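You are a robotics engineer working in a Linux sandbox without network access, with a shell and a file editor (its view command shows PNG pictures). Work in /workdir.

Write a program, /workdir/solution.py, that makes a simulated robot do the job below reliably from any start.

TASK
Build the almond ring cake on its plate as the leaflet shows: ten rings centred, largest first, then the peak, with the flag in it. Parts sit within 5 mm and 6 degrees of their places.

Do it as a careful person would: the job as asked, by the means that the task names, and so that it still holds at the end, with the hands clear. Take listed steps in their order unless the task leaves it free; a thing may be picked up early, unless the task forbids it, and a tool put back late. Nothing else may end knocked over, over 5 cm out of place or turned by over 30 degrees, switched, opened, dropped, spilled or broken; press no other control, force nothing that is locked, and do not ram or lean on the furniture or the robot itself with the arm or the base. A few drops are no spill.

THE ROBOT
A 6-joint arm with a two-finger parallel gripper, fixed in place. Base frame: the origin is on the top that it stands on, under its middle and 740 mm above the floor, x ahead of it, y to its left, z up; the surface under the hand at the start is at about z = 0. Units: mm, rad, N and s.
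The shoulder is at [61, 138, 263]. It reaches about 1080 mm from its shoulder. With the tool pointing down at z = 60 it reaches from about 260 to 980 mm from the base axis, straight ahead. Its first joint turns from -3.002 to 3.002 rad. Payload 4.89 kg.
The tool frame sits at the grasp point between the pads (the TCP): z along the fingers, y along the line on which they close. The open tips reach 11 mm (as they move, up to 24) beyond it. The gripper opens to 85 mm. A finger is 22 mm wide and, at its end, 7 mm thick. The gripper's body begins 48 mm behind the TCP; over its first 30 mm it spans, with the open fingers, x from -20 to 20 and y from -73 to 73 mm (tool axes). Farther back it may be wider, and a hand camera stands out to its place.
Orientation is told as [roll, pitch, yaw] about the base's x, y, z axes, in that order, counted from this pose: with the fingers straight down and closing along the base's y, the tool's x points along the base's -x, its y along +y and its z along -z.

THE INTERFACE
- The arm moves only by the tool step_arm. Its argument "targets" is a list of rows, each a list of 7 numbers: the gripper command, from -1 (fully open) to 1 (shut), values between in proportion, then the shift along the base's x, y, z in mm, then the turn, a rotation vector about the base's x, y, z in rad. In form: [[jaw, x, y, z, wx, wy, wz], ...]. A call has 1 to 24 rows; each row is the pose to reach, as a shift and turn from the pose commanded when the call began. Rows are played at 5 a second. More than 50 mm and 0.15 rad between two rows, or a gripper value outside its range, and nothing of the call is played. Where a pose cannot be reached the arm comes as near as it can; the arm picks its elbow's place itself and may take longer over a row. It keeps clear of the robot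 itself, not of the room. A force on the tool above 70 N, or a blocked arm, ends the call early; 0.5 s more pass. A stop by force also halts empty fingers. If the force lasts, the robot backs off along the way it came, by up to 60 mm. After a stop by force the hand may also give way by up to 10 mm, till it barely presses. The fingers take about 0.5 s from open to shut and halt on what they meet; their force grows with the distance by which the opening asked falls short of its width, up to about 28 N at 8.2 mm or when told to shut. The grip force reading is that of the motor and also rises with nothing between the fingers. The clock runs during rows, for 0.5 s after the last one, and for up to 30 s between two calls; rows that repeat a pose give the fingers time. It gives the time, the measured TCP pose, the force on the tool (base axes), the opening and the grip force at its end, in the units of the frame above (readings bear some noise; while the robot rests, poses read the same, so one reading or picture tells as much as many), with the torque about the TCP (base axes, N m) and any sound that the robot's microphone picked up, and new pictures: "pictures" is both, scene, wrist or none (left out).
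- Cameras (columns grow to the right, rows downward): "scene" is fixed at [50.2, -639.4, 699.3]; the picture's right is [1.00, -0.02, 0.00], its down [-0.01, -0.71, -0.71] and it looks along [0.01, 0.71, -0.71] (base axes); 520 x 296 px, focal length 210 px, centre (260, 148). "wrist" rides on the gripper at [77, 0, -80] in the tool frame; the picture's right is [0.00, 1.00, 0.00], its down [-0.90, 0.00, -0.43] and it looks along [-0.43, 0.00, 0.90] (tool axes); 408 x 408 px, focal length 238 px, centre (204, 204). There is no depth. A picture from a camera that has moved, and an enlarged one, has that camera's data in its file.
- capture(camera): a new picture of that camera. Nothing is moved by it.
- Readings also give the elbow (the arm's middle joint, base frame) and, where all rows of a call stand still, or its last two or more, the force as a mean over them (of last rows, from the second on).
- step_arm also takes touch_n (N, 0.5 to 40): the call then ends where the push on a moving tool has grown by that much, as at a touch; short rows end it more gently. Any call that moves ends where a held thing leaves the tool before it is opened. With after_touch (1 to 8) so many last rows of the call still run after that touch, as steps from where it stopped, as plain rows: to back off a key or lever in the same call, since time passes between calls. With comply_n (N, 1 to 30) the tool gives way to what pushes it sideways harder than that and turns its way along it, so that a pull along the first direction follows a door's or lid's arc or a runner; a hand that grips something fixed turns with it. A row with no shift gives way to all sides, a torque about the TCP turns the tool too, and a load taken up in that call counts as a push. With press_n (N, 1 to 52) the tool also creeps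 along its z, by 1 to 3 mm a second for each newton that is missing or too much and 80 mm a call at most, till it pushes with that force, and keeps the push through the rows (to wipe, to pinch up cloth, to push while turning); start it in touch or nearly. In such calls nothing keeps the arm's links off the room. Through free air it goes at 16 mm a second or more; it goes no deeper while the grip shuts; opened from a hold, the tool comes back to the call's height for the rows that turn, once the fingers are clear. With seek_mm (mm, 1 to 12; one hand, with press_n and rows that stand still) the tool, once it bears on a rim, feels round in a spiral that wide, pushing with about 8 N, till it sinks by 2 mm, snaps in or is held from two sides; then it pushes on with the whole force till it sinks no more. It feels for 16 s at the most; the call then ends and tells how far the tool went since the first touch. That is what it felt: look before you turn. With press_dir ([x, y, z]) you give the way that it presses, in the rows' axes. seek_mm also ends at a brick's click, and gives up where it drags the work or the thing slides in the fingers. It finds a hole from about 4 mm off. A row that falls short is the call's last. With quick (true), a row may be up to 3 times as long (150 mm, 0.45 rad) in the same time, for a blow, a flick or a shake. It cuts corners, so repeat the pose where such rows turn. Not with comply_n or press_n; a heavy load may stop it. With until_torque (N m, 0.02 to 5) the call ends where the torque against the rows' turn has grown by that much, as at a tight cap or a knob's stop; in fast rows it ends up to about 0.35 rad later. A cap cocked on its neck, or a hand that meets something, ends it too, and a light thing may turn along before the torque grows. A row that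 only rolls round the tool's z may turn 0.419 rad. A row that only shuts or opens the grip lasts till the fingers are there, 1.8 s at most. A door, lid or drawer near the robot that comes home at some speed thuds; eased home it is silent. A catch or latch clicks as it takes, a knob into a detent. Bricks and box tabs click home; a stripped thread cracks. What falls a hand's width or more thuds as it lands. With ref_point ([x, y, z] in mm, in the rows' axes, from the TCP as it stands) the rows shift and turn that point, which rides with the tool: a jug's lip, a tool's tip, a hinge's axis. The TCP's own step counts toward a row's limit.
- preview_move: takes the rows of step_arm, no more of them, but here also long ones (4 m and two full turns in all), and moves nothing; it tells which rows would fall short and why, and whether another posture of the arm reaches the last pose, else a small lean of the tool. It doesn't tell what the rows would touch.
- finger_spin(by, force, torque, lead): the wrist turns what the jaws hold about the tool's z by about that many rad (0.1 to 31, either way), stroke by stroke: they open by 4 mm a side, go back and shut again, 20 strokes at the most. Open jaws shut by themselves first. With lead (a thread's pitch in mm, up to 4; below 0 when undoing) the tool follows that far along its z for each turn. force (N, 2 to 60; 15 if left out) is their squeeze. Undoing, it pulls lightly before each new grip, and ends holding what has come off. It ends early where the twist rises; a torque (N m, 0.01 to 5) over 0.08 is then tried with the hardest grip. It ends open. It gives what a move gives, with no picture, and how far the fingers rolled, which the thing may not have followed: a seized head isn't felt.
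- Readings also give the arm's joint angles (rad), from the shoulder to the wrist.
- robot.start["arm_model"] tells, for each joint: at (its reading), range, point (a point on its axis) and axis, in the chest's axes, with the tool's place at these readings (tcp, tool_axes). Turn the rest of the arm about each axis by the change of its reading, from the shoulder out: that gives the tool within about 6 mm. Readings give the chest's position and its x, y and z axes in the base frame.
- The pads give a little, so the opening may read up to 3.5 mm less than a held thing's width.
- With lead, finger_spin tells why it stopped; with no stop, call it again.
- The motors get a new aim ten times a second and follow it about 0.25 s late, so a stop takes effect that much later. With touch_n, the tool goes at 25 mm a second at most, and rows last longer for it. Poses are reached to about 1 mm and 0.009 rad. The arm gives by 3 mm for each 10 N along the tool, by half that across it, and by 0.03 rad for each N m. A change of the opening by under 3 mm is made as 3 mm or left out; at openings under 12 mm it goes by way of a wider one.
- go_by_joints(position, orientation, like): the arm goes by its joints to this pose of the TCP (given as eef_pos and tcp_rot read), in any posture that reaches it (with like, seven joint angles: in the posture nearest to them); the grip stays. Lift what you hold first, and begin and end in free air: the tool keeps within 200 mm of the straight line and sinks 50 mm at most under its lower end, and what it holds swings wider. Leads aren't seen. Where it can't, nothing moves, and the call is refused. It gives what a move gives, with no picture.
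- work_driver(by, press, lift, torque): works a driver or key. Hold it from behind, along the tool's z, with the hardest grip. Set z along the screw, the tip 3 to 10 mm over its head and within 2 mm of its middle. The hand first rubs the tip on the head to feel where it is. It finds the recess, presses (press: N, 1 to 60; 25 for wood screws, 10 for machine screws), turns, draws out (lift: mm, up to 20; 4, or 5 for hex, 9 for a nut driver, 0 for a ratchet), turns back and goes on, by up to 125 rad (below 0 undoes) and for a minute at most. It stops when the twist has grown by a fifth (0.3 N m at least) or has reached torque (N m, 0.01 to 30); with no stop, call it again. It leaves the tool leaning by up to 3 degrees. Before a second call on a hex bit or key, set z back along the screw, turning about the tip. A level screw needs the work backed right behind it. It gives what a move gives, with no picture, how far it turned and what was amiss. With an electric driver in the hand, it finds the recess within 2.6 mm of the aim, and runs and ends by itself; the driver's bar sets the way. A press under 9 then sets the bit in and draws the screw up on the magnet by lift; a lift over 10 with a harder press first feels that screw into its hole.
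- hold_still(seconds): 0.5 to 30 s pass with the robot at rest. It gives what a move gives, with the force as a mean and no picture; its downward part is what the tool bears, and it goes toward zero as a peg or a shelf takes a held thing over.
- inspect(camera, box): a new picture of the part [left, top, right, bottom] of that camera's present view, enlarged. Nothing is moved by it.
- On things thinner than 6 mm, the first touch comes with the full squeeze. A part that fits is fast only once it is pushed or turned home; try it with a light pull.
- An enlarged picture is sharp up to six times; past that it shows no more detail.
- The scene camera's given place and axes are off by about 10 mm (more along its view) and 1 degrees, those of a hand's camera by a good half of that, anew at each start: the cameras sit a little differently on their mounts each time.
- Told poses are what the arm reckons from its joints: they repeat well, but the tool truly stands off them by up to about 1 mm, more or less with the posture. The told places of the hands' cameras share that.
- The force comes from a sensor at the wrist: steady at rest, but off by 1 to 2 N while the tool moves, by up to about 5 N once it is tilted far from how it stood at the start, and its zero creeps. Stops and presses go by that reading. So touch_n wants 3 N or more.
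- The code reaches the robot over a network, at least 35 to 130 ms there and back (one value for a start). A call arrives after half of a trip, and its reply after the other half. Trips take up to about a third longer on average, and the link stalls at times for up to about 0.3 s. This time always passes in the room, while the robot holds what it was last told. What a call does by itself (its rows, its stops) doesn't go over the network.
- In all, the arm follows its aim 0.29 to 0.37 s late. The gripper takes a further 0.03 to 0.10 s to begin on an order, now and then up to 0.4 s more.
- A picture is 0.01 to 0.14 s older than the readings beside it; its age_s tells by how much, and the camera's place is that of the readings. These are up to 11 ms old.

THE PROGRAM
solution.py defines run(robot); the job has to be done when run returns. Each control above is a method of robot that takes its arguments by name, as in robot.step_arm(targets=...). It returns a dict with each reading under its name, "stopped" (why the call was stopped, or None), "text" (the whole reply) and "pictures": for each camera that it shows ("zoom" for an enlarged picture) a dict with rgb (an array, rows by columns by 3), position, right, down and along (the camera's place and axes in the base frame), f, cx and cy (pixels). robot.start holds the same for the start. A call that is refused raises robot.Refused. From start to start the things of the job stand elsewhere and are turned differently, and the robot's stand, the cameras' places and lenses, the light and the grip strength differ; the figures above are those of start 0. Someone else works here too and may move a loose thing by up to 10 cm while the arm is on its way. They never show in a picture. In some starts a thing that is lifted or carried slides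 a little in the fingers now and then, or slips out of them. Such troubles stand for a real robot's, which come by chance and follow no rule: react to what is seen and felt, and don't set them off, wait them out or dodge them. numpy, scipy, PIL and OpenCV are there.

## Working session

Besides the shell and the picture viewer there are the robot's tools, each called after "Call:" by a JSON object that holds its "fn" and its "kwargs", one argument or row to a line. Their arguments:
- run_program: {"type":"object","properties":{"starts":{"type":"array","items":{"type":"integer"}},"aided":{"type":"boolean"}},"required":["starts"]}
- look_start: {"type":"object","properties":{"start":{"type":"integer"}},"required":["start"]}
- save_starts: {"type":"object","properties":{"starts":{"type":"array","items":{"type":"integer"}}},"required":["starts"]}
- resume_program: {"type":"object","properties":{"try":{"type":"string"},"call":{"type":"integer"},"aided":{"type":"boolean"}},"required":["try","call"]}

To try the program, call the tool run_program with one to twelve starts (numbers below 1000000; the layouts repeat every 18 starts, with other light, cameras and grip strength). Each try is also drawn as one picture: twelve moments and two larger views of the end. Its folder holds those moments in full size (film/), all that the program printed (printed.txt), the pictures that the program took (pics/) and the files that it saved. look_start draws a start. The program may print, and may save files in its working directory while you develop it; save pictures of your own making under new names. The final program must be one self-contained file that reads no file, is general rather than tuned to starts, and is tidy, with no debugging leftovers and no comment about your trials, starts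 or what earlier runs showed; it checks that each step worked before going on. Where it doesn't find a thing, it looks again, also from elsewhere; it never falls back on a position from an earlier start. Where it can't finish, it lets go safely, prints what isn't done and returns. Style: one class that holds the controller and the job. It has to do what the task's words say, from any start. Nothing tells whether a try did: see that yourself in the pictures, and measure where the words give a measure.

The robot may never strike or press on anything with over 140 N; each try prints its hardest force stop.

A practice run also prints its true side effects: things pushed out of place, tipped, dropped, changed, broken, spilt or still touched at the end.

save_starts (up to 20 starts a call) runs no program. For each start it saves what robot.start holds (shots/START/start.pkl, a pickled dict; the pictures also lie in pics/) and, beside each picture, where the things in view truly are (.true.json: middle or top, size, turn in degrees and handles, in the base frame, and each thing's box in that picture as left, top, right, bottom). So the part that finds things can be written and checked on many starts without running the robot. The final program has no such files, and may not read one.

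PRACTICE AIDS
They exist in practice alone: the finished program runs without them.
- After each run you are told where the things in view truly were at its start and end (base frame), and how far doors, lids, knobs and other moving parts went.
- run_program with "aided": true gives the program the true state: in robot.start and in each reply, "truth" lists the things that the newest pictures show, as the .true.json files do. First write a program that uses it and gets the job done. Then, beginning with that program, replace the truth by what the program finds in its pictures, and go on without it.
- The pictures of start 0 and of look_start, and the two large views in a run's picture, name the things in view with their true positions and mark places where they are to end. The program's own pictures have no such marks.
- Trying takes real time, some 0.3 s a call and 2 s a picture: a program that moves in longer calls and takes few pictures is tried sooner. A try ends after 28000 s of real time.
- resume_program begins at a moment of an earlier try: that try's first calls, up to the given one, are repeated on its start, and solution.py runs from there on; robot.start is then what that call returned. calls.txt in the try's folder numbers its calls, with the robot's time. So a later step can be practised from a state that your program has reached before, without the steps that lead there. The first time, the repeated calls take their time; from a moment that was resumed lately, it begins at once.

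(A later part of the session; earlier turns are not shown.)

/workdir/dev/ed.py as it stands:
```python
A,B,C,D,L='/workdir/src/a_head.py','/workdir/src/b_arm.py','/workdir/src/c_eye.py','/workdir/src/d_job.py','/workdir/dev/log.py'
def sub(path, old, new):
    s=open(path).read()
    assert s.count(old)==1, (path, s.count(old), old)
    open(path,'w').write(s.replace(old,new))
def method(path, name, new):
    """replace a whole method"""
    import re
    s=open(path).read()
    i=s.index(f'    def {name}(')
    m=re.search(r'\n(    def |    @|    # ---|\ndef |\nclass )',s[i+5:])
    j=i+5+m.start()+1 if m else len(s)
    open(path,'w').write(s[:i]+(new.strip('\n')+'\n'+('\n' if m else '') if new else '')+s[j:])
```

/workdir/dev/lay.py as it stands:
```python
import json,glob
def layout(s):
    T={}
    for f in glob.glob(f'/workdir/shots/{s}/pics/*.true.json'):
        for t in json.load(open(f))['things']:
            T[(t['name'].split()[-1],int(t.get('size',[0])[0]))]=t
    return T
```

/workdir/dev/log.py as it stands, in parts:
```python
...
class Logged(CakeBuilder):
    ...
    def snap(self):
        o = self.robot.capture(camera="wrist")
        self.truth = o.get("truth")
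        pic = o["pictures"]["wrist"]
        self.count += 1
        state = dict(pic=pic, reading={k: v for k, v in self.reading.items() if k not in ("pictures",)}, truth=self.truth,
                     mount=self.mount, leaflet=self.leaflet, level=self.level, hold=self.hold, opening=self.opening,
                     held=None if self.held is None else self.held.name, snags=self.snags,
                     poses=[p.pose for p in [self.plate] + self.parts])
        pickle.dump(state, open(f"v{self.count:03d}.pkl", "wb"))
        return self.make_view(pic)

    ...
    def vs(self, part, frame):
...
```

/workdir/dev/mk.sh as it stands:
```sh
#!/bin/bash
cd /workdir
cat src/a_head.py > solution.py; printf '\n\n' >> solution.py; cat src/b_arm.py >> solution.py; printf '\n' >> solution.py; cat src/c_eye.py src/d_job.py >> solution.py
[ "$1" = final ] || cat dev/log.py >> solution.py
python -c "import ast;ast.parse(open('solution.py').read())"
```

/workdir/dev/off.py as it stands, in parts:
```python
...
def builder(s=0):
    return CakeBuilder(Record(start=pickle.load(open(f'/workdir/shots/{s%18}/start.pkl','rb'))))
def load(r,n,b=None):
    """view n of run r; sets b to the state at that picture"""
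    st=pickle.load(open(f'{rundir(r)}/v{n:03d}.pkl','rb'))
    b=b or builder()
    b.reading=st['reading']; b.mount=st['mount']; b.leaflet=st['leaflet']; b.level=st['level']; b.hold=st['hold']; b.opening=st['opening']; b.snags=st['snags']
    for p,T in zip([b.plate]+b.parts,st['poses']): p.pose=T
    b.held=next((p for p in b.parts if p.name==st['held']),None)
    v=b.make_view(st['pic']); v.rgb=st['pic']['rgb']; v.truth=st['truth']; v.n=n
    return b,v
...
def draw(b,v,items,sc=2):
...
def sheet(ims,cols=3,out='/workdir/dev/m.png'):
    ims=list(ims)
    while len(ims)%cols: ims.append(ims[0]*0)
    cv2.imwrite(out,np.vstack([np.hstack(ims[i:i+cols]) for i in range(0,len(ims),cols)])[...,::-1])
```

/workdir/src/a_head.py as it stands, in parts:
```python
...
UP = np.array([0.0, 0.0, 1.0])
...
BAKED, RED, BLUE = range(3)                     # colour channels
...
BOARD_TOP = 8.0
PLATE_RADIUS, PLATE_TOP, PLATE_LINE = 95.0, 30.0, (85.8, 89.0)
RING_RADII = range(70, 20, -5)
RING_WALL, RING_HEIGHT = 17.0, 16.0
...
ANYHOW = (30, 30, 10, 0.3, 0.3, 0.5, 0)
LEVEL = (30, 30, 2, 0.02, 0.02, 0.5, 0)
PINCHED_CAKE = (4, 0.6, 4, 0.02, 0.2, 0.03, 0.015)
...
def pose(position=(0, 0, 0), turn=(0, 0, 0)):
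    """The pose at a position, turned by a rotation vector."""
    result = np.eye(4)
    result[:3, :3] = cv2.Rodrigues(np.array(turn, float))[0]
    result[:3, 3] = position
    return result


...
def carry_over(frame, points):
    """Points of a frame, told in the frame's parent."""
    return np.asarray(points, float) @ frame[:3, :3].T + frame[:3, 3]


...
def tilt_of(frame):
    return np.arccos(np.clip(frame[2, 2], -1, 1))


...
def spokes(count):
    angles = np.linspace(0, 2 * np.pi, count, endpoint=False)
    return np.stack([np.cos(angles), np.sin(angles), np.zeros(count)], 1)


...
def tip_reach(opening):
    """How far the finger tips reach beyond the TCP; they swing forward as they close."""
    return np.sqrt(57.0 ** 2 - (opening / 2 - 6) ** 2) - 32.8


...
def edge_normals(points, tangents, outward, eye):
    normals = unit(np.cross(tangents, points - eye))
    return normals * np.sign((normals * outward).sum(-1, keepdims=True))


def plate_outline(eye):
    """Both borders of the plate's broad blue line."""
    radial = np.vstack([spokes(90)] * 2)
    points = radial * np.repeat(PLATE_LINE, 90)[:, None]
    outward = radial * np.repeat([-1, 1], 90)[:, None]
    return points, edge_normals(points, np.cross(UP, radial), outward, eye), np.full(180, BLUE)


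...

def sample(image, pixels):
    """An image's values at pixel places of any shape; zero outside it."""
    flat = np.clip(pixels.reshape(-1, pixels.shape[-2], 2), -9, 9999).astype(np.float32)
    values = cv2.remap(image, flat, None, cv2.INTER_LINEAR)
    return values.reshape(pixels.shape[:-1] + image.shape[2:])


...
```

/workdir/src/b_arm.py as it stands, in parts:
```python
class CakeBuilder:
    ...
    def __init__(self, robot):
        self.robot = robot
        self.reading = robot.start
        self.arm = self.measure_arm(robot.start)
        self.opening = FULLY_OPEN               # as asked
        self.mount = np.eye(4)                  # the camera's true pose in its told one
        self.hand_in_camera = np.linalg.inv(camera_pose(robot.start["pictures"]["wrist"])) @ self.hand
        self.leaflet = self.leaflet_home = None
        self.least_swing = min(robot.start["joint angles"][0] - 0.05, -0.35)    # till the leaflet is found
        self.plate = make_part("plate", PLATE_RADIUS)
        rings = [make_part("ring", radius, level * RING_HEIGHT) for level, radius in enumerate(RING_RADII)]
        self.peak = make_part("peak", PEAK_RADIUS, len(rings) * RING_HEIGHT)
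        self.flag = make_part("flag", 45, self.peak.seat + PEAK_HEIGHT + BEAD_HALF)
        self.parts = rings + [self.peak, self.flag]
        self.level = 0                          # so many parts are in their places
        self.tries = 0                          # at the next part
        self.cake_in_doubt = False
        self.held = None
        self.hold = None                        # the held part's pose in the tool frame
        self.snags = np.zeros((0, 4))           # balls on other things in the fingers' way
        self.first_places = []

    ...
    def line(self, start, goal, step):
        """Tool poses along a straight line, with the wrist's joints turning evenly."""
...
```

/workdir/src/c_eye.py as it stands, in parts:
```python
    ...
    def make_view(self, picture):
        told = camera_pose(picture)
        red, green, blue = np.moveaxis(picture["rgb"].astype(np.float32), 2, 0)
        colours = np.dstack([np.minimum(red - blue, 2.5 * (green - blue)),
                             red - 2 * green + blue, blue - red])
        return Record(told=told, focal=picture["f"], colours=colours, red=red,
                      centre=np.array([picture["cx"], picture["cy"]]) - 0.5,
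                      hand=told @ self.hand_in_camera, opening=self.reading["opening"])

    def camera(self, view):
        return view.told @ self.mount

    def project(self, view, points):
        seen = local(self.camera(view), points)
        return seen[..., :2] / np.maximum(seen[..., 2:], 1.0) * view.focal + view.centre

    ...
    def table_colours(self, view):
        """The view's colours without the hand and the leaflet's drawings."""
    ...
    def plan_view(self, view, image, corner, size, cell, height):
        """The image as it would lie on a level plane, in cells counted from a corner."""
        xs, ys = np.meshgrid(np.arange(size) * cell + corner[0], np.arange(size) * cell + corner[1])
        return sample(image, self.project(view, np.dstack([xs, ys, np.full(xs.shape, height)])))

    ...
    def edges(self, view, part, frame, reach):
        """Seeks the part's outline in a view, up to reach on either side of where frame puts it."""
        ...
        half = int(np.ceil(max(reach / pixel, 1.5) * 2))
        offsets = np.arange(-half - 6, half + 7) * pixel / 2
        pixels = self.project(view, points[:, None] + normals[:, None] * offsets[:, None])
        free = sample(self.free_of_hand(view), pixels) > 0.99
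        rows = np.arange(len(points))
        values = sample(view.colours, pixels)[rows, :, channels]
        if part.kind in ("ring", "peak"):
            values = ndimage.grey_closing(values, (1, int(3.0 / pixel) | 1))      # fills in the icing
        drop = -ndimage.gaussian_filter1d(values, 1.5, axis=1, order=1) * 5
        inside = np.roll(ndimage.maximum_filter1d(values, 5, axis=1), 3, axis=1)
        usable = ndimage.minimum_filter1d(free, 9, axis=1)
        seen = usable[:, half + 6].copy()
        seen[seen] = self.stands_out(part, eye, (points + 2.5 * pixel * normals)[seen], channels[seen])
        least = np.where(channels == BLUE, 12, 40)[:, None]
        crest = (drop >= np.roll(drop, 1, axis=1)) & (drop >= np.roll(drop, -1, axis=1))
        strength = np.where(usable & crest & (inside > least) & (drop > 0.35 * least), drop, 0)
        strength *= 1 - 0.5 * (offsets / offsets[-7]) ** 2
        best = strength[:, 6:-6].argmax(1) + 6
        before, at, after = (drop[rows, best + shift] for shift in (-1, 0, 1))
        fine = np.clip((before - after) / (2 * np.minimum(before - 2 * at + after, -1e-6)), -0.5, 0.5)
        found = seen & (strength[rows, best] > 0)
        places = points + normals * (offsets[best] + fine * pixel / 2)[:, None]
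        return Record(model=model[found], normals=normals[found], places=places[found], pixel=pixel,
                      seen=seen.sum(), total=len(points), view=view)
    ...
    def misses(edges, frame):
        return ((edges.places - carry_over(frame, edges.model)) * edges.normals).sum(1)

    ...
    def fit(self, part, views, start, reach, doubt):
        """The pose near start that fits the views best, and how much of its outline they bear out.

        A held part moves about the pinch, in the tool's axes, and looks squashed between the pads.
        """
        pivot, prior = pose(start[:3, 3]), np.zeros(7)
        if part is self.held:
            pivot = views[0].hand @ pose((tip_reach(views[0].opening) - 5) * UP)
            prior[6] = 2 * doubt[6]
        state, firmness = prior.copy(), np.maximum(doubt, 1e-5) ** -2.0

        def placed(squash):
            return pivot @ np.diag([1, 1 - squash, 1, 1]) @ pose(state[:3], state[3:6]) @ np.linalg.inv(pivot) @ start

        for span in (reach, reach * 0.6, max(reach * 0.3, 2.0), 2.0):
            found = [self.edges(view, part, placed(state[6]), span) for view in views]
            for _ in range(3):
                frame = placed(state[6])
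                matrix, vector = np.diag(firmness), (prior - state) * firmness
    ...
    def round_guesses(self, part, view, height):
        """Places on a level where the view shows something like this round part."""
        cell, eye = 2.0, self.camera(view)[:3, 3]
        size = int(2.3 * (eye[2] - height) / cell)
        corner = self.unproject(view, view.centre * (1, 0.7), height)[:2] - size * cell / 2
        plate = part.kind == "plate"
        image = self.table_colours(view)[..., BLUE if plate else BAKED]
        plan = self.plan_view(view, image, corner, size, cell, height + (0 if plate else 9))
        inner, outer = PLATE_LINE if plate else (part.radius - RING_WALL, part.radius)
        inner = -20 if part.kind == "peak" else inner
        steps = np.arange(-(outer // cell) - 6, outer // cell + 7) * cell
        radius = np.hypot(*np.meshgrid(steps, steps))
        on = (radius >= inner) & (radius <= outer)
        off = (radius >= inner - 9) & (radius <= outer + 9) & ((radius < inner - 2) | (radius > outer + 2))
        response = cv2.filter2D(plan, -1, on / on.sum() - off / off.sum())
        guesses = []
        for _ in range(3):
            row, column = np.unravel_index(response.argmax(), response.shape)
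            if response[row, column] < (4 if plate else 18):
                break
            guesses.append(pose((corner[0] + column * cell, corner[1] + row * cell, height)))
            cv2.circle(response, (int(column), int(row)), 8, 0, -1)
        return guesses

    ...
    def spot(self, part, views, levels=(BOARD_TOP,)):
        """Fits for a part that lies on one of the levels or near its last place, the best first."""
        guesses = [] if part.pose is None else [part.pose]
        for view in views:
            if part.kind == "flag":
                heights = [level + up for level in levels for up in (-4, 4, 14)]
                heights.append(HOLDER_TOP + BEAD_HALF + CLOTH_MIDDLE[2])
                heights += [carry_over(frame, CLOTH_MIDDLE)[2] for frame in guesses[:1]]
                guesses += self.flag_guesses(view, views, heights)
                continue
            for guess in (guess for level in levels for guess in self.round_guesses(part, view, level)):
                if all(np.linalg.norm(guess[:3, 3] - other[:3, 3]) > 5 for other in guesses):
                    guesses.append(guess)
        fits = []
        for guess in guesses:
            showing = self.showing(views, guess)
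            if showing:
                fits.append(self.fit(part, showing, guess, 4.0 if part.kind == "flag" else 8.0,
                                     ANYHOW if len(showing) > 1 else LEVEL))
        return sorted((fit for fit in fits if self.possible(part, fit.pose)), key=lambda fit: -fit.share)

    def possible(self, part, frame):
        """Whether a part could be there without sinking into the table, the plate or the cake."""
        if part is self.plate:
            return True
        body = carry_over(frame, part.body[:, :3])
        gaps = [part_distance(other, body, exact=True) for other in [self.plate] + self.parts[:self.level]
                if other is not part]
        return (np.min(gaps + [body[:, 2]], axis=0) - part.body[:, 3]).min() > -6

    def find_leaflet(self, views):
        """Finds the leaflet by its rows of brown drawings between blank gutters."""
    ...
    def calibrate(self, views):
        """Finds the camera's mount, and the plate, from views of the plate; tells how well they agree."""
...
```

View /workdir/dev/m.png

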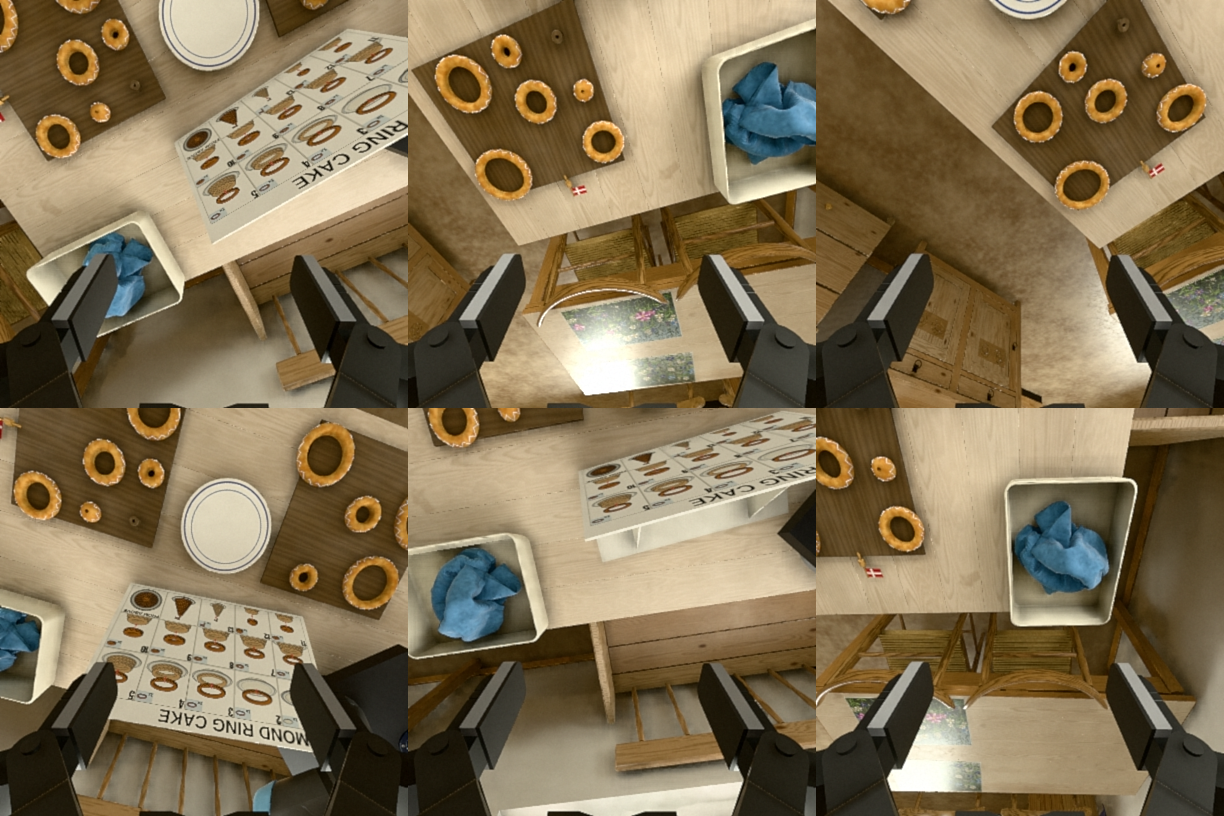

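Call:
{"fn": "save_starts", "kwargs": {
  "starts": [100,101,102,103,104,105,106,107,108,109,110,111,112,113,114,115,116,117,118,119]
}}

```text
shots/100: start.pkl, pics/000_scene.true.json, pics/000_wrist.true.json
shots/101: start.pkl, pics/000_scene.true.json, pics/000_wrist.true.json
shots/102: start.pkl, pics/000_scene.true.json, pics/000_wrist.true.json
shots/103: start.pkl, pics/000_scene.true.json, pics/000_wrist.true.json
shots/104: start.pkl, pics/000_scene.true.json, pics/000_wrist.true.json
shots/105: start.pkl, pics/000_scene.true.json, pics/000_wrist.true.json
shots/106: start.pkl, pics/000_scene.true.json, pics/000_wrist.true.json
shots/107: start.pkl, pics/000_scene.true.json, pics/000_wrist.true.json
shots/108: start.pkl, pics/000_scene.true.json, pics/000_wrist.true.json
shots/109: start.pkl, pics/000_scene.true.json, pics/000_wrist.true.json
shots/110: start.pkl, pics/000_scene.true.json, pics/000_wrist.true.json
shots/111: start.pkl, pics/000_scene.true.json, pics/000_wrist.true.json
shots/112: start.pkl, pics/000_scene.true.json, pics/000_wrist.true.json
shots/113: start.pkl, pics/000_scene.true.json, pics/000_wrist.true.json
shots/114: start.pkl, pics/000_scene.true.json, pics/000_wrist.true.json
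shots/115: start.pkl, pics/000_scene.true.json, pics/000_wrist.true.json
shots/116: start.pkl, pics/000_scene.true.json, pics/000_wrist.true.json
shots/117: start.pkl, pics/000_scene.true.json, pics/000_wrist.true.json
shots/118: start.pkl, pics/000_scene.true.json, pics/000_wrist.true.json
shots/119: start.pkl, pics/000_scene.true.json, pics/000_wrist.true.json
```

```bash
cd /workdir; python - <<'E'
import pickle,numpy as np,cv2
ims=[]
for s in list(range(18))+list(range(100,120)):
    st=pickle.load(open(f'shots/{s}/start.pkl','rb')); im=st['pictures']['wrist']['rgb']
    f=im.reshape(-1,3).astype(float); ok=f.max(1)<250; m=f.min(1); w=f[ok&(m>np.percentile(m[ok],97))].mean(0)
    print(s,w.round(),int((~ok).mean()*100),end=' | ')
    ims.append(cv2.putText(cv2.resize(im,(160,160),interpolation=cv2.INTER_AREA),str(s),(2,12),0,.45,(255,0,0),1))
ims+= [ims[0]*0]*2
cv2.imwrite('dev/m.png',np.vstack([np.hstack(ims[i:i+8]) for i in range(0,40,8)])[...,::-1])
E
```

```text
0 [223. 220. 221.] 5 | 1 [229. 221. 211.] 0 | 2 [237. 229. 217.] 0 | 3 [228. 227. 215.] 1 | 4 [230. 218. 199.] 0 | 5 [206. 211. 208.] 0 | 6 [228. 237. 234.] 0 | 7 [235. 220. 200.] 0 | 8 [198. 199. 185.] 0 | 9 [235. 237. 230.] 0 | 10 [231. 222. 204.] 0 | 11 [234. 241. 230.] 0 | 12 [241. 225. 214.] 0 | 13 [243. 235. 209.] 1 | 14 [209. 209. 204.] 0 | 15 [218. 218. 214.] 0 | 16 [223. 229. 228.] 0 | 17 [223. 224. 214.] 0 | 100 [213. 215. 204.] 0 | 101 [207. 217. 218.] 0 | 102 [221. 207. 189.] 0 | 103 [225. 225. 215.] 0 | 104 [247. 245. 240.] 17 | 105 [227. 225. 214.] 0 | 106 [238. 240. 224.] 5 | 107 [243. 244. 243.] 5 | 108 [235. 223. 208.] 0 | 109 [233. 229. 223.] 0 | 110 [193. 182. 174.] 0 | 111 [199. 191. 175.] 0 | 112 [206. 205. 198.] 0 | 113 [232. 225. 213.] 0 | 114 [235. 229. 215.] 0 | 115 [216. 221. 216.]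 0 | 116 [231. 222. 207.] 0 | 117 [245. 225. 200.] 7 | 118 [242. 248. 241.] 10 | 119 [223. 237. 237.] 0 | 
```

View /workdir/dev/m.png

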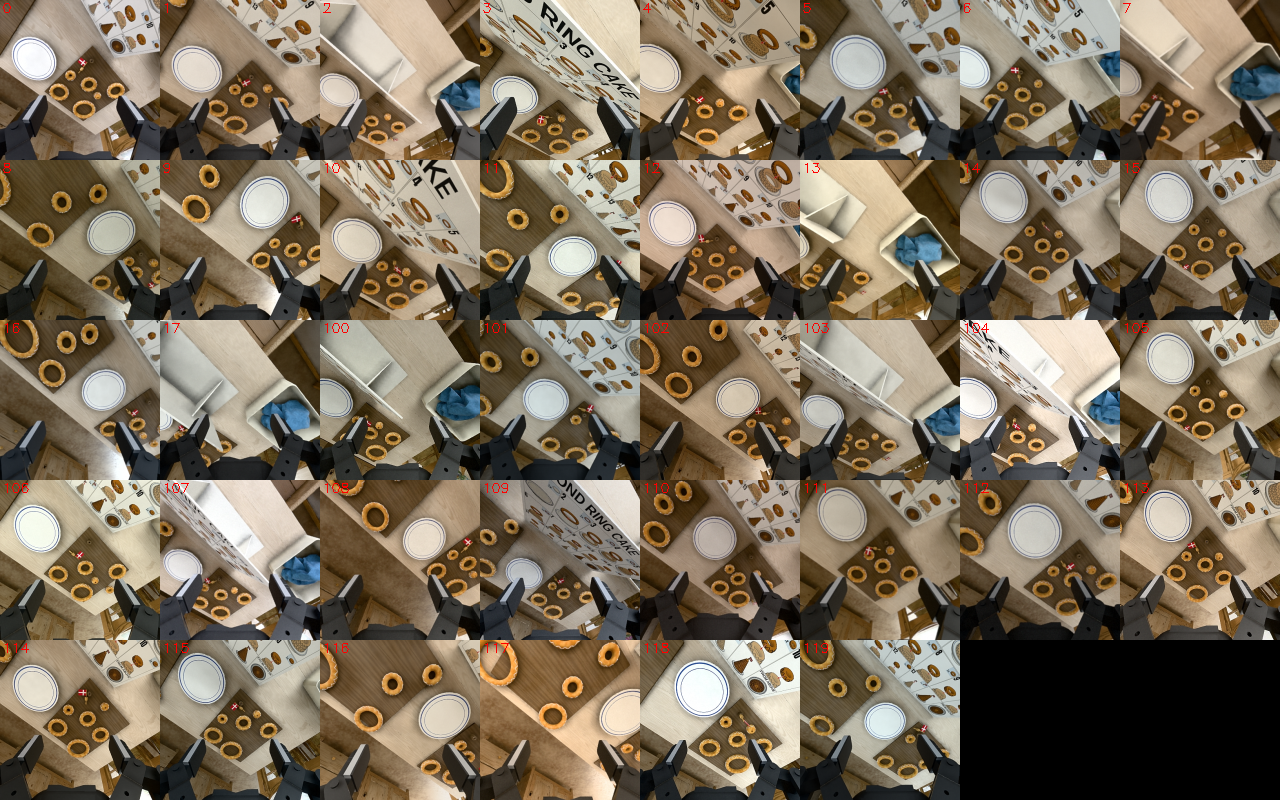

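```bash
cd /workdir; python - <<'E'
exec(open('dev/ed.py').read())
sub(A,'''def sample(image, pixels):''','''def white_balance(picture):
    """Gains that bring the brightest things in a picture to the same light grey at every start."""
    colours = picture["rgb"].reshape(-1, 3).astype(np.float32)
    colours = colours[colours.max(1) < 250]
    return 225 / colours[colours.min(1) >= np.percentile(colours.min(1), 97)].mean(0)


def sample(image, pixels):''')
sub(B,'''        self.leaflet = self.leaflet_home = None
''','''        self.gains = white_balance(robot.start["pictures"]["wrist"])
        self.leaflet = self.leaflet_home = None
''')
sub(C,'picture["rgb"].astype(np.float32), 2, 0)','picture["rgb"] * self.gains, 2, 0)')
sub(C,'''        least = np.where(channels == BLUE, 12, 40)[:, None]
''','''        plain = np.where((channels == BLUE)[:, None], drop > 6, (inside > 40) & (drop > 14))
''')
sub(C,'usable & crest & (inside > least) & (drop > 0.35 * least)','usable & crest & plain')
E
sed -i "s|    b=b or builder()|    b=b or builder(int(rundir(r).split('start')[-1]))|; s|open(f'/workdir/shots/{s%18}/start.pkl','rb')|open(f'/workdir/shots/{s if os.path.exists(f\"/workdir/shots/{s}\") else s%18}/start.pkl','rb')|" dev/off.py
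sed -i "s|b.reading=st\['reading'\];|b.reading=st['reading']; b.gains=st.get('gains',b.gains); b.least_swing=st.get('least',-np.pi);|" dev/off.py
sed -i "s|mount=self.mount, leaflet|gains=self.gains, least=self.least_swing, mount=self.mount, leaflet|" dev/log.py
python - <<'E'
exec(open('/workdir/dev/off.py').read())
b=builder(13); vs=[load(19,n,b)[1] for n in range(1,5)]
print(b.gains,vs[0].colours.dtype,carry_over(b.find_leaflet(vs[:4]),[0,96.5,0]))
print([(round(float(f.share),2),int(f.seen),f.pose[:3,3]) for f in b.spot(b.plate,vs[:4],[PLATE_TOP])])
exec(open('/workdir/dev/lay.py').read())
for s in list(range(18))+list(range(100,120)):
    b=builder(s); v=b.make_view(b.reading['pictures']['wrist']); f=b.spot(b.plate,[v],[PLATE_TOP])
    t=layout(s)[('plate',190)]['centre']
    print(s,[f'{x.share:.2f}/{x.seen}/{np.linalg.norm(x.pose[:2,3]-t[:2]):.0f}' for x in f[:2]],end=' ')
E
```

```text
[0.9 1.  1.1] float32 [344.1 160.    0. ]
[(0.18, 250, array([1353. ,  514.4,   28.2])), (0.11, 611, array([814.4, 144.9,  23. ])), (0.11, 237, array([600.5, 632.8,  28.6])), (0.11, 360, array([348.2, 262.4,  30.2])), (0.1, 670, array([810.3, 291.5,  26.3])), (0.09, 691, array([808.5, 290.9,  25.7])), (0.09, 593, array([839. , 169.1,  23.1])), (0.01, 284, array([546. ,  11.7,  27.3])), (0.0, 0, array([1020. ,  856.6,   30. ]))]
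0 ['0.96/180/7', '0.14/180/173'] 1 ['0.12/155/273', '0.10/156/247'] 2 ['0.47/120/4', '0.15/108/599'] 3 ['0.36/140/11', '0.17/89/119'] 4 ['0.49/122/3', '0.14/180/361'] 5 ['0.50/180/4', '0.13/180/331'] 6 ['0.45/104/9', '0.11/180/231'] 7 ['0.16/165/642', '0.12/90/214'] 8 ['0.66/180/5', '0.11/180/169'] 9 ['0.41/180/9', '0.09/180/238'] 10 ['0.54/162/8', '0.12/180/176'] 11 ['0.53/164/11', '0.21/123/251'] 12 ['0.55/180/1', '0.14/180/203'] 13 ['0.16/148/624', '0.00/0/318'] 14 ['0.86/180/5', '0.12/180/297'] 15 ['0.72/180/2', '0.14/180/377'] 16 ['0.59/180/6', '0.21/68/262'] 17 ['0.24/127/630', '0.18/144/589'] 100 ['0.59/116/6', '0.13/167/553'] 101 ['0.24/180/3', '0.08/180/167'] 102 ['0.51/180/4', '0.26/128/224'] 103 ['0.52/126/1', '0.17/88/567'] 104 ['0.53/122/3', '0.20/102/528'] 105 ['0.65/180/4', '0.14/180/386'] 106 ['0.89/180/3', '0.16/180/294'] 107 ['0.58/151/6', '0.13/123/601'] 108 ['0.50/180/9', '0.19/100/255'] 109 ['0.42/149/3', '0.12/180/222'] 110 ['0.42/180/2', '0.20/70/328'] 111 ['0.56/180/11', '0.14/180/296'] 112 ['0.05/152/398', '0.01/180/2'] 113 ['0.64/180/1', '0.11/180/276'] 114 ['0.62/180/2', '0.14/180/376'] 115 ['0.50/180/8', '0.11/180/226'] 116 ['0.39/167/15', '0.06/148/298'] 117 ['0.41/124/5', '0.11/180/234'] 118 ['0.52/180/7', '0.14/180/180'] 119 ['0.44/180/8', '0.10/180/178'] 
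```

```bash
cd /workdir; python - <<'E'
exec(open('dev/ed.py').read())
sub(A,'''    """Both borders of the plate's broad blue line."""
    radial = np.vstack([spokes(90)] * 2)
    points = radial * np.repeat(PLATE_LINE, 90)[:, None]
    outward = radial * np.repeat([-1, 1], 90)[:, None]
    return points, edge_normals(points, np.cross(UP, radial), outward, eye), np.full(180, BLUE)
''','''    """The middle of the plate's broad blue line."""
    radial = spokes(180)
    points = radial * np.mean(PLATE_LINE)
    return points, edge_normals(points, np.cross(UP, radial), radial, eye), np.full(180, BLUE)
''')
sub(C,'''        drop = -ndimage.gaussian_filter1d(values, 1.5, axis=1, order=1) * 5
        inside = np.roll(ndimage.maximum_filter1d(values, 5, axis=1), 3, axis=1)
''','''        if part is self.plate:
            width = max(2.0, 2.4 / pixel)
            drop = -ndimage.gaussian_filter1d(values, width, axis=1, order=2) * width ** 2
            plain = drop > 3.5
        else:
            drop = -ndimage.gaussian_filter1d(values, 1.5, axis=1, order=1) * 5
            plain = (drop > 14) & (np.roll(ndimage.maximum_filter1d(values, 5, axis=1), 3, axis=1) > 40)
''')
sub(C,'''        plain = np.where((channels == BLUE)[:, None], drop > 6, (inside > 40) & (drop > 14))
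''','')
E
python - <<'E'
exec(open('/workdir/dev/off.py').read())
b=builder(13); vs=[load(19,n,b)[1] for n in range(1,5)]
print([(round(float(f.share),2),int(f.seen),f.pose[:3,3]) for f in b.spot(b.plate,vs[:4],[PLATE_TOP])][:3])
exec(open('/workdir/dev/lay.py').read())
for s in list(range(18))+list(range(100,120)):
    b=builder(s); v=b.make_view(b.reading['pictures']['wrist']); f=b.spot(b.plate,[v],[PLATE_TOP])
    t=layout(s)[('plate',190)]['centre']
    print(s,[f'{x.share:.2f}/{x.seen}/{np.linalg.norm(x.pose[:2,3]-t[:2]):.0f}' for x in f[:2]],end=' ')
print()
for r in ('009_start0','009_start1'):
    b=builder(int(r[9:])); vs=[load(r,n,b)[1] for n in range(8,16)]
    _,v=load(r,16,b); print(b.mount[:3,3],cv2.Rodrigues(b.mount[:3,:3])[0].ravel()*1000,b.plate.pose[:3,3])
    print(b.calibrate(vs),b.mount[:3,3],cv2.Rodrigues(b.mount[:3,:3])[0].ravel()*1000,b.plate.pose[:3,3])
E
```

```text
[(0.6, 282, array([544.5,  14.3,  41.9])), (0.28, 229, array([599. , 639.4,  19. ])), (0.19, 690, array([810.5, 293.3,  23.8]))]
0 ['1.00/180/7', '0.17/180/173'] 1 ['0.16/154/274', '0.10/157/246'] 2 ['1.00/118/3', '0.13/104/601'] 3 ['0.60/140/10', '0.28/89/116'] 4 ['0.94/122/3', '0.24/180/362'] 5 ['0.15/180/335', '0.11/180/4'] 6 ['0.61/103/8', '0.14/166/220'] 7 ['0.28/164/642', '0.19/78/252'] 8 ['0.97/180/6', '0.12/180/169'] 9 ['0.12/180/239', '0.00/180/9'] 10 ['0.80/162/8', '0.27/180/350'] 11 ['0.64/165/11', '0.26/111/256'] 12 ['0.91/180/2', '0.15/180/351'] 13 ['0.18/147/625', '0.00/0/318'] 14 ['1.00/180/5', '0.22/180/295'] 15 ['1.00/180/2', '0.22/180/375'] 16 ['0.99/180/7', '0.47/66/263'] 17 ['0.36/143/590', '0.32/128/627'] 100 ['0.45/117/6', '0.21/166/553'] 101 ['0.16/180/167', '0.02/180/4'] 102 ['0.94/180/4', '0.44/128/224'] 103 ['1.00/127/2', '0.34/76/578'] 104 ['0.26/102/228',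 '0.23/102/528'] 105 ['1.00/180/4', '0.21/180/387'] 106 ['1.00/180/3', '0.18/180/294'] 107 ['0.94/152/7', '0.14/141/589'] 108 ['0.64/180/10', '0.27/99/255'] 109 ['1.00/148/4', '0.23/180/217'] 110 ['0.31/70/328', '0.15/180/169'] 111 ['0.81/180/9', '0.20/180/415'] 112 ['0.27/180/4', '0.08/148/397'] 113 ['0.44/180/0', '0.18/180/277'] 114 ['0.66/180/1', '0.24/180/375'] 115 ['0.58/180/8', '0.20/180/378'] 116 ['0.07/152/305', '0.04/167/15'] 117 ['0.85/122/7', '0.13/180/234'] 118 ['0.15/180/181', '0.11/180/391'] 119 ['0.57/180/8', '0.14/180/177'] 
[-2.7  3.9  2. ] [ 0.1  0.9 -7.1] [649.  -72.9  29.8]
1.0 [-2.8  4.1  1.9] [ 0.6  1.3 -7. ] [649.  -72.9  29.9]
[  1.7  -3.5 -14.8] [-12.4  -4.4   5. ] [625.  -32.9  29.9]
0.09917355371900827 [ 2.7 -9.9  5.3] [-19.2  -9.   20.8] [763.4  60.5  27.2]
```

```bash
cd /workdir; python - <<'E'
exec(open('dev/ed.py').read())
sub(A,'''LEVEL = (30''','''FLAT = (30, 30, 20, 0.02, 0.02, 0.5, 0)
LEVEL = (30''')
sub(C,'''                fits.append(self.fit(part, showing, guess, 4.0 if part.kind == "flag" else 8.0,
                                     ANYHOW if len(showing) > 1 else LEVEL))
''','''                doubt = FLAT if part is self.plate else ANYHOW if len(showing) > 1 else LEVEL
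                fits.append(self.fit(part, showing, guess, 4.0 if part is self.flag else 8.0, doubt))
''')
sub(C,'''        image = self.table_colours(view)[..., BLUE if plate else BAKED]
        plan = self.plan_view(view, image, corner, size, cell, height + (0 if plate else 9))
        inner, outer = PLATE_LINE if plate else (part.radius - RING_WALL, part.radius)
        inner = -20 if part.kind == "peak" else inner
''','''        image = self.table_colours(view)[..., BLUE if plate else BAKED]
        plan = self.plan_view(view, image, corner, size, cell, height + (0 if plate else 9))
        inner, outer = -20 if part is self.peak else part.radius - RING_WALL, part.radius
        if plate:
            plan = 5 * np.clip(cv2.morphologyEx(plan, cv2.MORPH_TOPHAT, np.ones((5, 5), np.uint8)), 0, 30)
            inner, outer = PLATE_LINE - 3, PLATE_LINE + 3
''')
sub(C,'if response[row, column] < (4 if plate else 18):','if response[row, column] < 18:')
sub(A,'PLATE_RADIUS, PLATE_TOP, PLATE_LINE = 95.0, 30.0, (85.8, 89.0)','PLATE_RADIUS, PLATE_TOP, PLATE_LINE = 95.0, 30.0, 87.4')
sub(A,'radial * np.mean(PLATE_LINE)','radial * PLATE_LINE')
E
cat > dev/t3.py <<'E'
exec(open('/workdir/dev/off.py').read())
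b=builder(13); vs=[load(19,n,b)[1] for n in range(1,5)]
print([(round(float(f.share),2),int(f.seen),f.pose[:3,3]) for f in b.spot(b.plate,vs[:4],[PLATE_TOP])][:3])
exec(open('/workdir/dev/lay.py').read())
for s in list(range(18))+list(range(100,120)):
    b=builder(s); v=b.make_view(b.reading['pictures']['wrist']); f=b.spot(b.plate,[v],[PLATE_TOP])
    t=layout(s)[('plate',190)]['centre']
    print(s,' '.join(f'{x.share:.2f}/{x.seen}/{np.linalg.norm(x.pose[:2,3]-t[:2]):.0f}' for x in f[:2]),end=' | ')
print()
for r in ('009_start0','009_start1'):
    b=builder(int(r[9:])); vs=[load(r,n,b)[1] for n in range(8,16)]
    _,v=load(r,16,b); print(b.mount[:3,3],cv2.Rodrigues(b.mount[:3,:3])[0].ravel()*1000,b.plate.pose[:3,3])
    for p in b.parts: p.pose=None
    print(b.calibrate(vs),b.mount[:3,3],cv2.Rodrigues(b.mount[:3,:3])[0].ravel()*1000,b.plate.pose[:3,3])
E
python dev/t3.py
```

```text
[(0.6, 282, array([543.9,  14.8,  43.9])), (0.13, 247, array([1361.4,  516.5,   24.6]))]
0 1.00/180/7 | 1 0.00/180/6 | 2 0.99/119/4 | 3 0.42/134/22 0.00/138/13 | 4 0.96/122/3 | 5 1.00/180/3 | 6 0.00/106/11 | 7  | 8 0.98/180/6 | 9 1.00/180/7 | 10 0.96/162/7 | 11 1.00/163/11 | 12 0.93/180/2 | 13  | 14 1.00/180/5 | 15 1.00/180/2 | 16 1.00/180/5 | 17  | 100 0.56/117/6 | 101 1.00/180/6 | 102 0.94/180/2 | 103 1.00/128/1 | 104 0.54/122/3 | 105 1.00/180/4 | 106 1.00/180/2 | 107 0.94/154/6 | 108 0.69/180/10 | 109 0.99/148/5 | 110 0.92/180/1 | 111 0.83/180/10 | 112 1.00/180/3 | 113 1.00/180/3 | 114 1.00/180/3 | 115 1.00/180/8 | 116 0.99/167/10 | 117 0.88/123/6 | 118 1.00/180/13 0.13/180/416 | 119 1.00/180/6 | 
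[-2.7  3.9  2. ] [ 0.1  0.9 -7.1] [649.  -72.9  29.8]
1.0 [-2.8  4.1  1.9] [ 0.6  1.3 -7. ] [649.  -72.9  29.9]
[  1.7  -3.5 -14.8] [-12.4  -4.4   5. ] [625.  -32.9  29.9]
1.0 [  1.5  -2.9 -14.8] [-10.4  -3.8   5.5] [625.  -32.9  30. ]
```

```bash
cd /workdir; python - <<'E'
exec(open('/workdir/dev/off.py').read())
ims=[]
for s in (1,6,3):
    b=builder(s); p=b.reading['pictures']['wrist']; v=b.make_view(p); v.rgb=p['rgb']; v.n=s
    g=b.round_guesses(b.plate,v,30)[0]; f=b.fit(b.plate,[v],g,8.,FLAT)
    e=b.edges(v,b.plate,g,8.); print(s,g[:3,3],f.pose[:3,3],len(e.model),b.misses(e,g)[::12])
    im=draw(b,v,[(b.plate,f.pose)],3); u=(b.project(v,g[:3,3])*3).astype(int); im=cv2.copyMakeBorder(im,210,210,210,210,0)
    ims.append(im[u[1]:u[1]+420,u[0]:u[0]+420])
sheet(ims)
E
```

```text
1 [630.6 -28.9  30. ] [627.2 -28.   27.5] 180 [-7.4 -6.5 -5.2 -2.9 -1.3  0.3  0.8  0.6  0.1 -1.4 -3.  -4.5 -5.6 -6.8 -6.6]
6 [604.4 -78.5  30. ] [604.6 -75.5  27.7] 104 [-3.8 -2.3 -0.4  0.5  0.7  0.3 -0.6 -2.3 -4.8]
3 [552.6  -4.7  30. ] [551.3  -5.6  36.2] 133 [ 3.9  2.3  0.7 -0.2 -0.5 -0.5  0.4  2.1  4.6  6.5  7.3 -2.9]
```

View /workdir/dev/m.png

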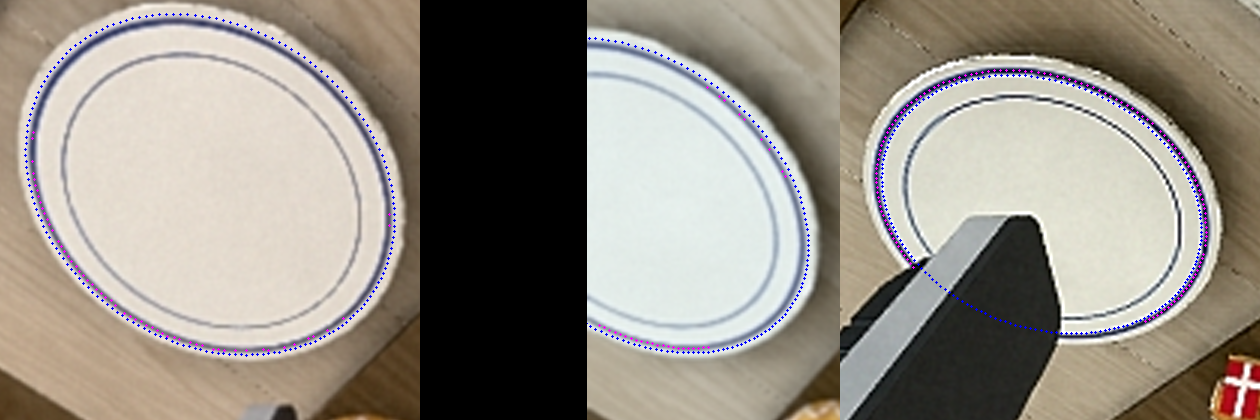

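```bash
cd /workdir; python - <<'E'
exec(open('/workdir/dev/off.py').read())
b=builder(1); p=b.reading['pictures']['wrist']; v=b.make_view(p)
g=b.round_guesses(b.plate,v,30)[0]
old=b.edges
def ed(view,part,frame,reach):
    e=old(view,part,frame,reach); print(reach,frame[:3,3],np.degrees(tilt_of(frame)).round(1),len(e.model),b.misses(e,frame)[::14]); return e
b.edges=ed
b.fit(b.plate,[v],g,8.,FLAT)
e=old(v,b.plate,g,8.); print(e.normals[::30].round(2).tolist(), b.camera(v)[:3,3])
E
```

```text
8.0 [630.6 -28.9  30. ] 0.0 180 [-7.4 -6.3 -4.4 -1.7 -0.2  0.7  0.6 -0.1 -1.8 -3.7 -5.6 -6.2 -6.6]
4.8 [631.6 -33.6  16.1] 0.2 180 [-0.5 -0.8 -0.2  0.2 -0.  -0.1 -0.2 -0.   0.2 -0.1 -0.3 -0.1  0.2]
2.4 [631.6 -33.7  15.9] 0.3 180 [-0.6 -0.5 -0.1  0.4 -0.1 -0.  -0.2 -0.1  0.2 -0.  -0.3 -0.1 -0.1]
2.0 [630.3 -32.   19.3] 0.4 180 [-0.  -0.5 -0.7 -0.7 -0.8 -1.  -1.  -0.9 -0.8 -0.7 -0.8 -0.6 -0.9]
2.0 [627.2 -28.   27.5] 0.4 58 [-2.4 -2.5 -2.2 -2.5 -2.1]
[[0.84, 0.0, 0.55], [0.5, 0.87, 0.04], [-0.47, 0.82, -0.33], [-0.99, 0.0, -0.12], [-0.45, -0.77, 0.45], [0.37, -0.65, 0.67]] [505.1 131.1 353.9]
```

```bash
cd /workdir; python - <<'E'
exec(open('dev/ed.py').read())
sub(C,'''        pivot, prior = pose(start[:3, 3]), np.zeros(7)
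        if part is self.held:
            pivot = views[0].hand @ pose((tip_reach(views[0].opening) - 5) * UP)
            prior[6] = 2 * doubt[6]
        state, firmness = prior.copy(), np.maximum(doubt, 1e-5) ** -2.0
''','''        pivot, prior, firmness = pose(start[:3, 3]), np.zeros(7), np.maximum(doubt, 1e-5) ** -2.0
        if part is self.held:
            pivot = views[0].hand @ pose((tip_reach(views[0].opening) - 5) * UP)
            prior[6] = 2 * doubt[6]
        elif part is not self.flag:
            pivot, firmness[5] = start, 1e10        # a turn about a round part's axis does not show
        state = prior.copy()
''')
E
python dev/t3.py; dev/mk.sh
```

```text
[(0.59, 282, array([543.7,  14. ,  41. ])), (0.16, 245, array([1368.1,  518.8,   21. ]))]
0 1.00/180/7 | 1 1.00/180/7 | 2 0.99/119/4 | 3 0.95/139/14 0.43/134/22 | 4 0.96/123/4 | 5 1.00/180/3 | 6 1.00/107/9 | 7  | 8 0.98/180/6 | 9 1.00/180/7 | 10 0.94/162/7 | 11 1.00/163/11 | 12 0.95/180/2 | 13  | 14 1.00/180/5 | 15 1.00/180/2 | 16 1.00/180/5 | 17  | 100 1.00/118/9 | 101 1.00/180/7 | 102 0.95/180/1 | 103 1.00/128/1 | 104 1.00/123/6 | 105 1.00/180/4 | 106 1.00/180/2 | 107 0.94/153/6 | 108 0.88/180/8 | 109 1.00/148/5 | 110 0.91/180/1 | 111 0.82/180/10 | 112 1.00/180/3 | 113 1.00/180/3 | 114 1.00/180/3 | 115 1.00/180/8 | 116 0.98/167/10 | 117 0.93/123/6 | 118 1.00/180/13 0.12/180/416 | 119 1.00/180/5 | 
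[-2.7  3.9  2. ] [ 0.1  0.9 -7.1] [649.  -72.9  29.8]
1.0 [-2.8  4.1  1.9] [ 0.6  1.3 -7. ] [649.  -72.9  29.9]
[  1.7  -3.5 -14.8] [-12.4  -4.4   5. ] [625.  -32.9  29.9]
1.0 [  1.6  -3.  -14.9] [-10.7  -3.9   5.4] [625. -33.  30.]
```

Call:
{"fn": "run_program", "kwargs": {
  "starts": [13],
  "aided": true
}}

```text
start 13: the program ran to its end; ended at 107 s after 53 calls; force stops 0; side effects: none; picture: runs/021_start13/film.png
truly, at the start (base frame, mm): footed cake plate middle [548.0, 12.0, 15.0], turned 46.0 degrees; almond ring middle [360.0, -384.0, 16.0], turned 42.0 degrees; almond ring middle [969.0, 153.0, 16.0], turned -6.0 degrees; almond ring middle [286.0, -230.0, 16.0], turned 45.0 degrees; almond ring middle [579.0, -227.0, 16.0], turned -111.0 degrees; almond ring middle [807.0, 37.0, 16.0], turned 113.0 degrees; almond ring middle [788.0, 331.0, 16.0], turned 87.0 degrees; almond ring middle [774.0, 173.0, 16.0], turned 45.0 degrees; almond ring middle [437.0, -260.0, 16.0], turned 40.0 degrees; almond ring middle [371.0, -99.0, 16.0], turned 143.0 degrees; almond ring middle [714.0, 99.0, 16.0], turned 65.0 degrees; almond peak middle [711.0, 251.0, 21.0], turned 45.0 degrees; cake flag middle [919.0, 315.0, 6.0], turned 132.0 degrees; blue t-shirt middle [588.0, 622.0, 37.0], its own corners (two of the hem, then the upper outer ends) [[630.0, 643.0, 5.0], [595.0, 601.0, 5.0], [532.0, 539.0, 5.0], [584.0, 691.0, 5.0]], the middle of its top edge [566.0, 602.0, 61.0], 19% lying open; washing basin middle [590.0, 612.0, 43.0], turned 45.0 degrees; ring cake leaflet middle [337.0, 158.0, 133.0], turned 51.0 degrees
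truly, at the end (base frame, mm): footed cake plate middle [548.0, 12.0, 15.0], turned 46.0 degrees; almond ring middle [360.0, -384.0, 16.0], turned 42.0 degrees; almond ring middle [286.0, -230.0, 16.0], turned 45.0 degrees; almond ring middle [579.0, -227.0, 16.0], turned -111.0 degrees; almond ring middle [788.0, 331.0, 16.0], turned 87.0 degrees; almond ring middle [774.0, 173.0, 16.0], turned 45.0 degrees; almond ring middle [437.0, -260.0, 16.0], turned 40.0 degrees; almond ring middle [371.0, -99.0, 16.0], turned 143.0 degrees; almond ring middle [714.0, 99.0, 16.0], turned 65.0 degrees
[48s p12 c27] shift leaflet 126 [344.1 160.  133. ] 50.0 limit -0.67 true [337.0, 158.0, 133.0] 51.0 0
[95s p16 c47] shifted [425.4 256.9 133. ] 50.0 limit -3.14 true [419.0, 254.0, 133.0] 50.0 0
Traceback (most recent call last):
  File "solution.py", line 1466, in run
    b.work()
    ~~~~~~^^
  File "solution.py", line 1307, in work
    if self.attempt(self.survey):
       ~~~~~~~~~~~~^^^^^^^^^^^^^
  File "solution.py", line 1299, in attempt
    step()
    ~~~~^^
  File "solution.py", line 1379, in survey
    super().survey()
    ~~~~~~~~~~~~~~^^
  File "solution.py", line 901, in survey
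    self.take_stock(views + self.overview(TO_THE_RIGHT), self.parts)
    ~~~~~~~~~~~~~~~^^^^^^^^^^^^^^^^^^^^^^^^^^^^^^^^^^^^^^^^^^^^^^^^^
  File "solution.py", line 973, in take_stock
    finds = [(fit, part) for part in parts for fit in self.spot(part, views) if fit.share > LIKELY]
                                                      ~~~~~~~~~^^^^^^^^^^^^^
  File "solution.py", line 781, in spot
    fits.append(self.fit(part, showing, guess, 4.0 if part is self.flag else 8.0, doubt))
                ~~~~~~~~^^^^^^^^^^^^^^^^^^^^^^^^^^^^^^^^^^^^^^^^^^^^^^^^^^^^^^^^^^^^^^^^
  File "solution.py", line 1367, in fit
    self.last_fit = super().fit(part, views, *a)
                    ~~~~~~~~~~~^^^^^^^^^^^^^^^^^
  File "solution.py", line 689, in fit
    found = [self.edges(view, part, placed(state[6]), span) for view in views]
             ~~~~~~~~~~^^^^^^^^^^^^^^^^^^^^^^^^^^^^^^^^^^^^
  File "solution.py", line 636, in edges
    free = sample(self.free_of_hand(view), pixels) > 0.99
           ~~~~~~^^^^^^^^^^^^^^^^^^^^^^^^^^^^^^^^^
  File "solution.py", line 243, in sample
    values = cv2.remap(image, flat, None, cv2.INTER_LINEAR)
cv2.error: OpenCV(4.12.0) /io/opencv/modules/imgproc/src/imgwarp.cpp:1703: error: (-215:Assertion failed) !_map1.empty() in function 'remap'

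[107s p19 c53] END level 0 cpu 7
```

```bash
cd /workdir; cut -c1-190 runs/020_start13/printed.txt | grep -v "squeeze\|hold same" | head -90
```

```text
cut: runs/020_start13/printed.txt: No such file or directory
```

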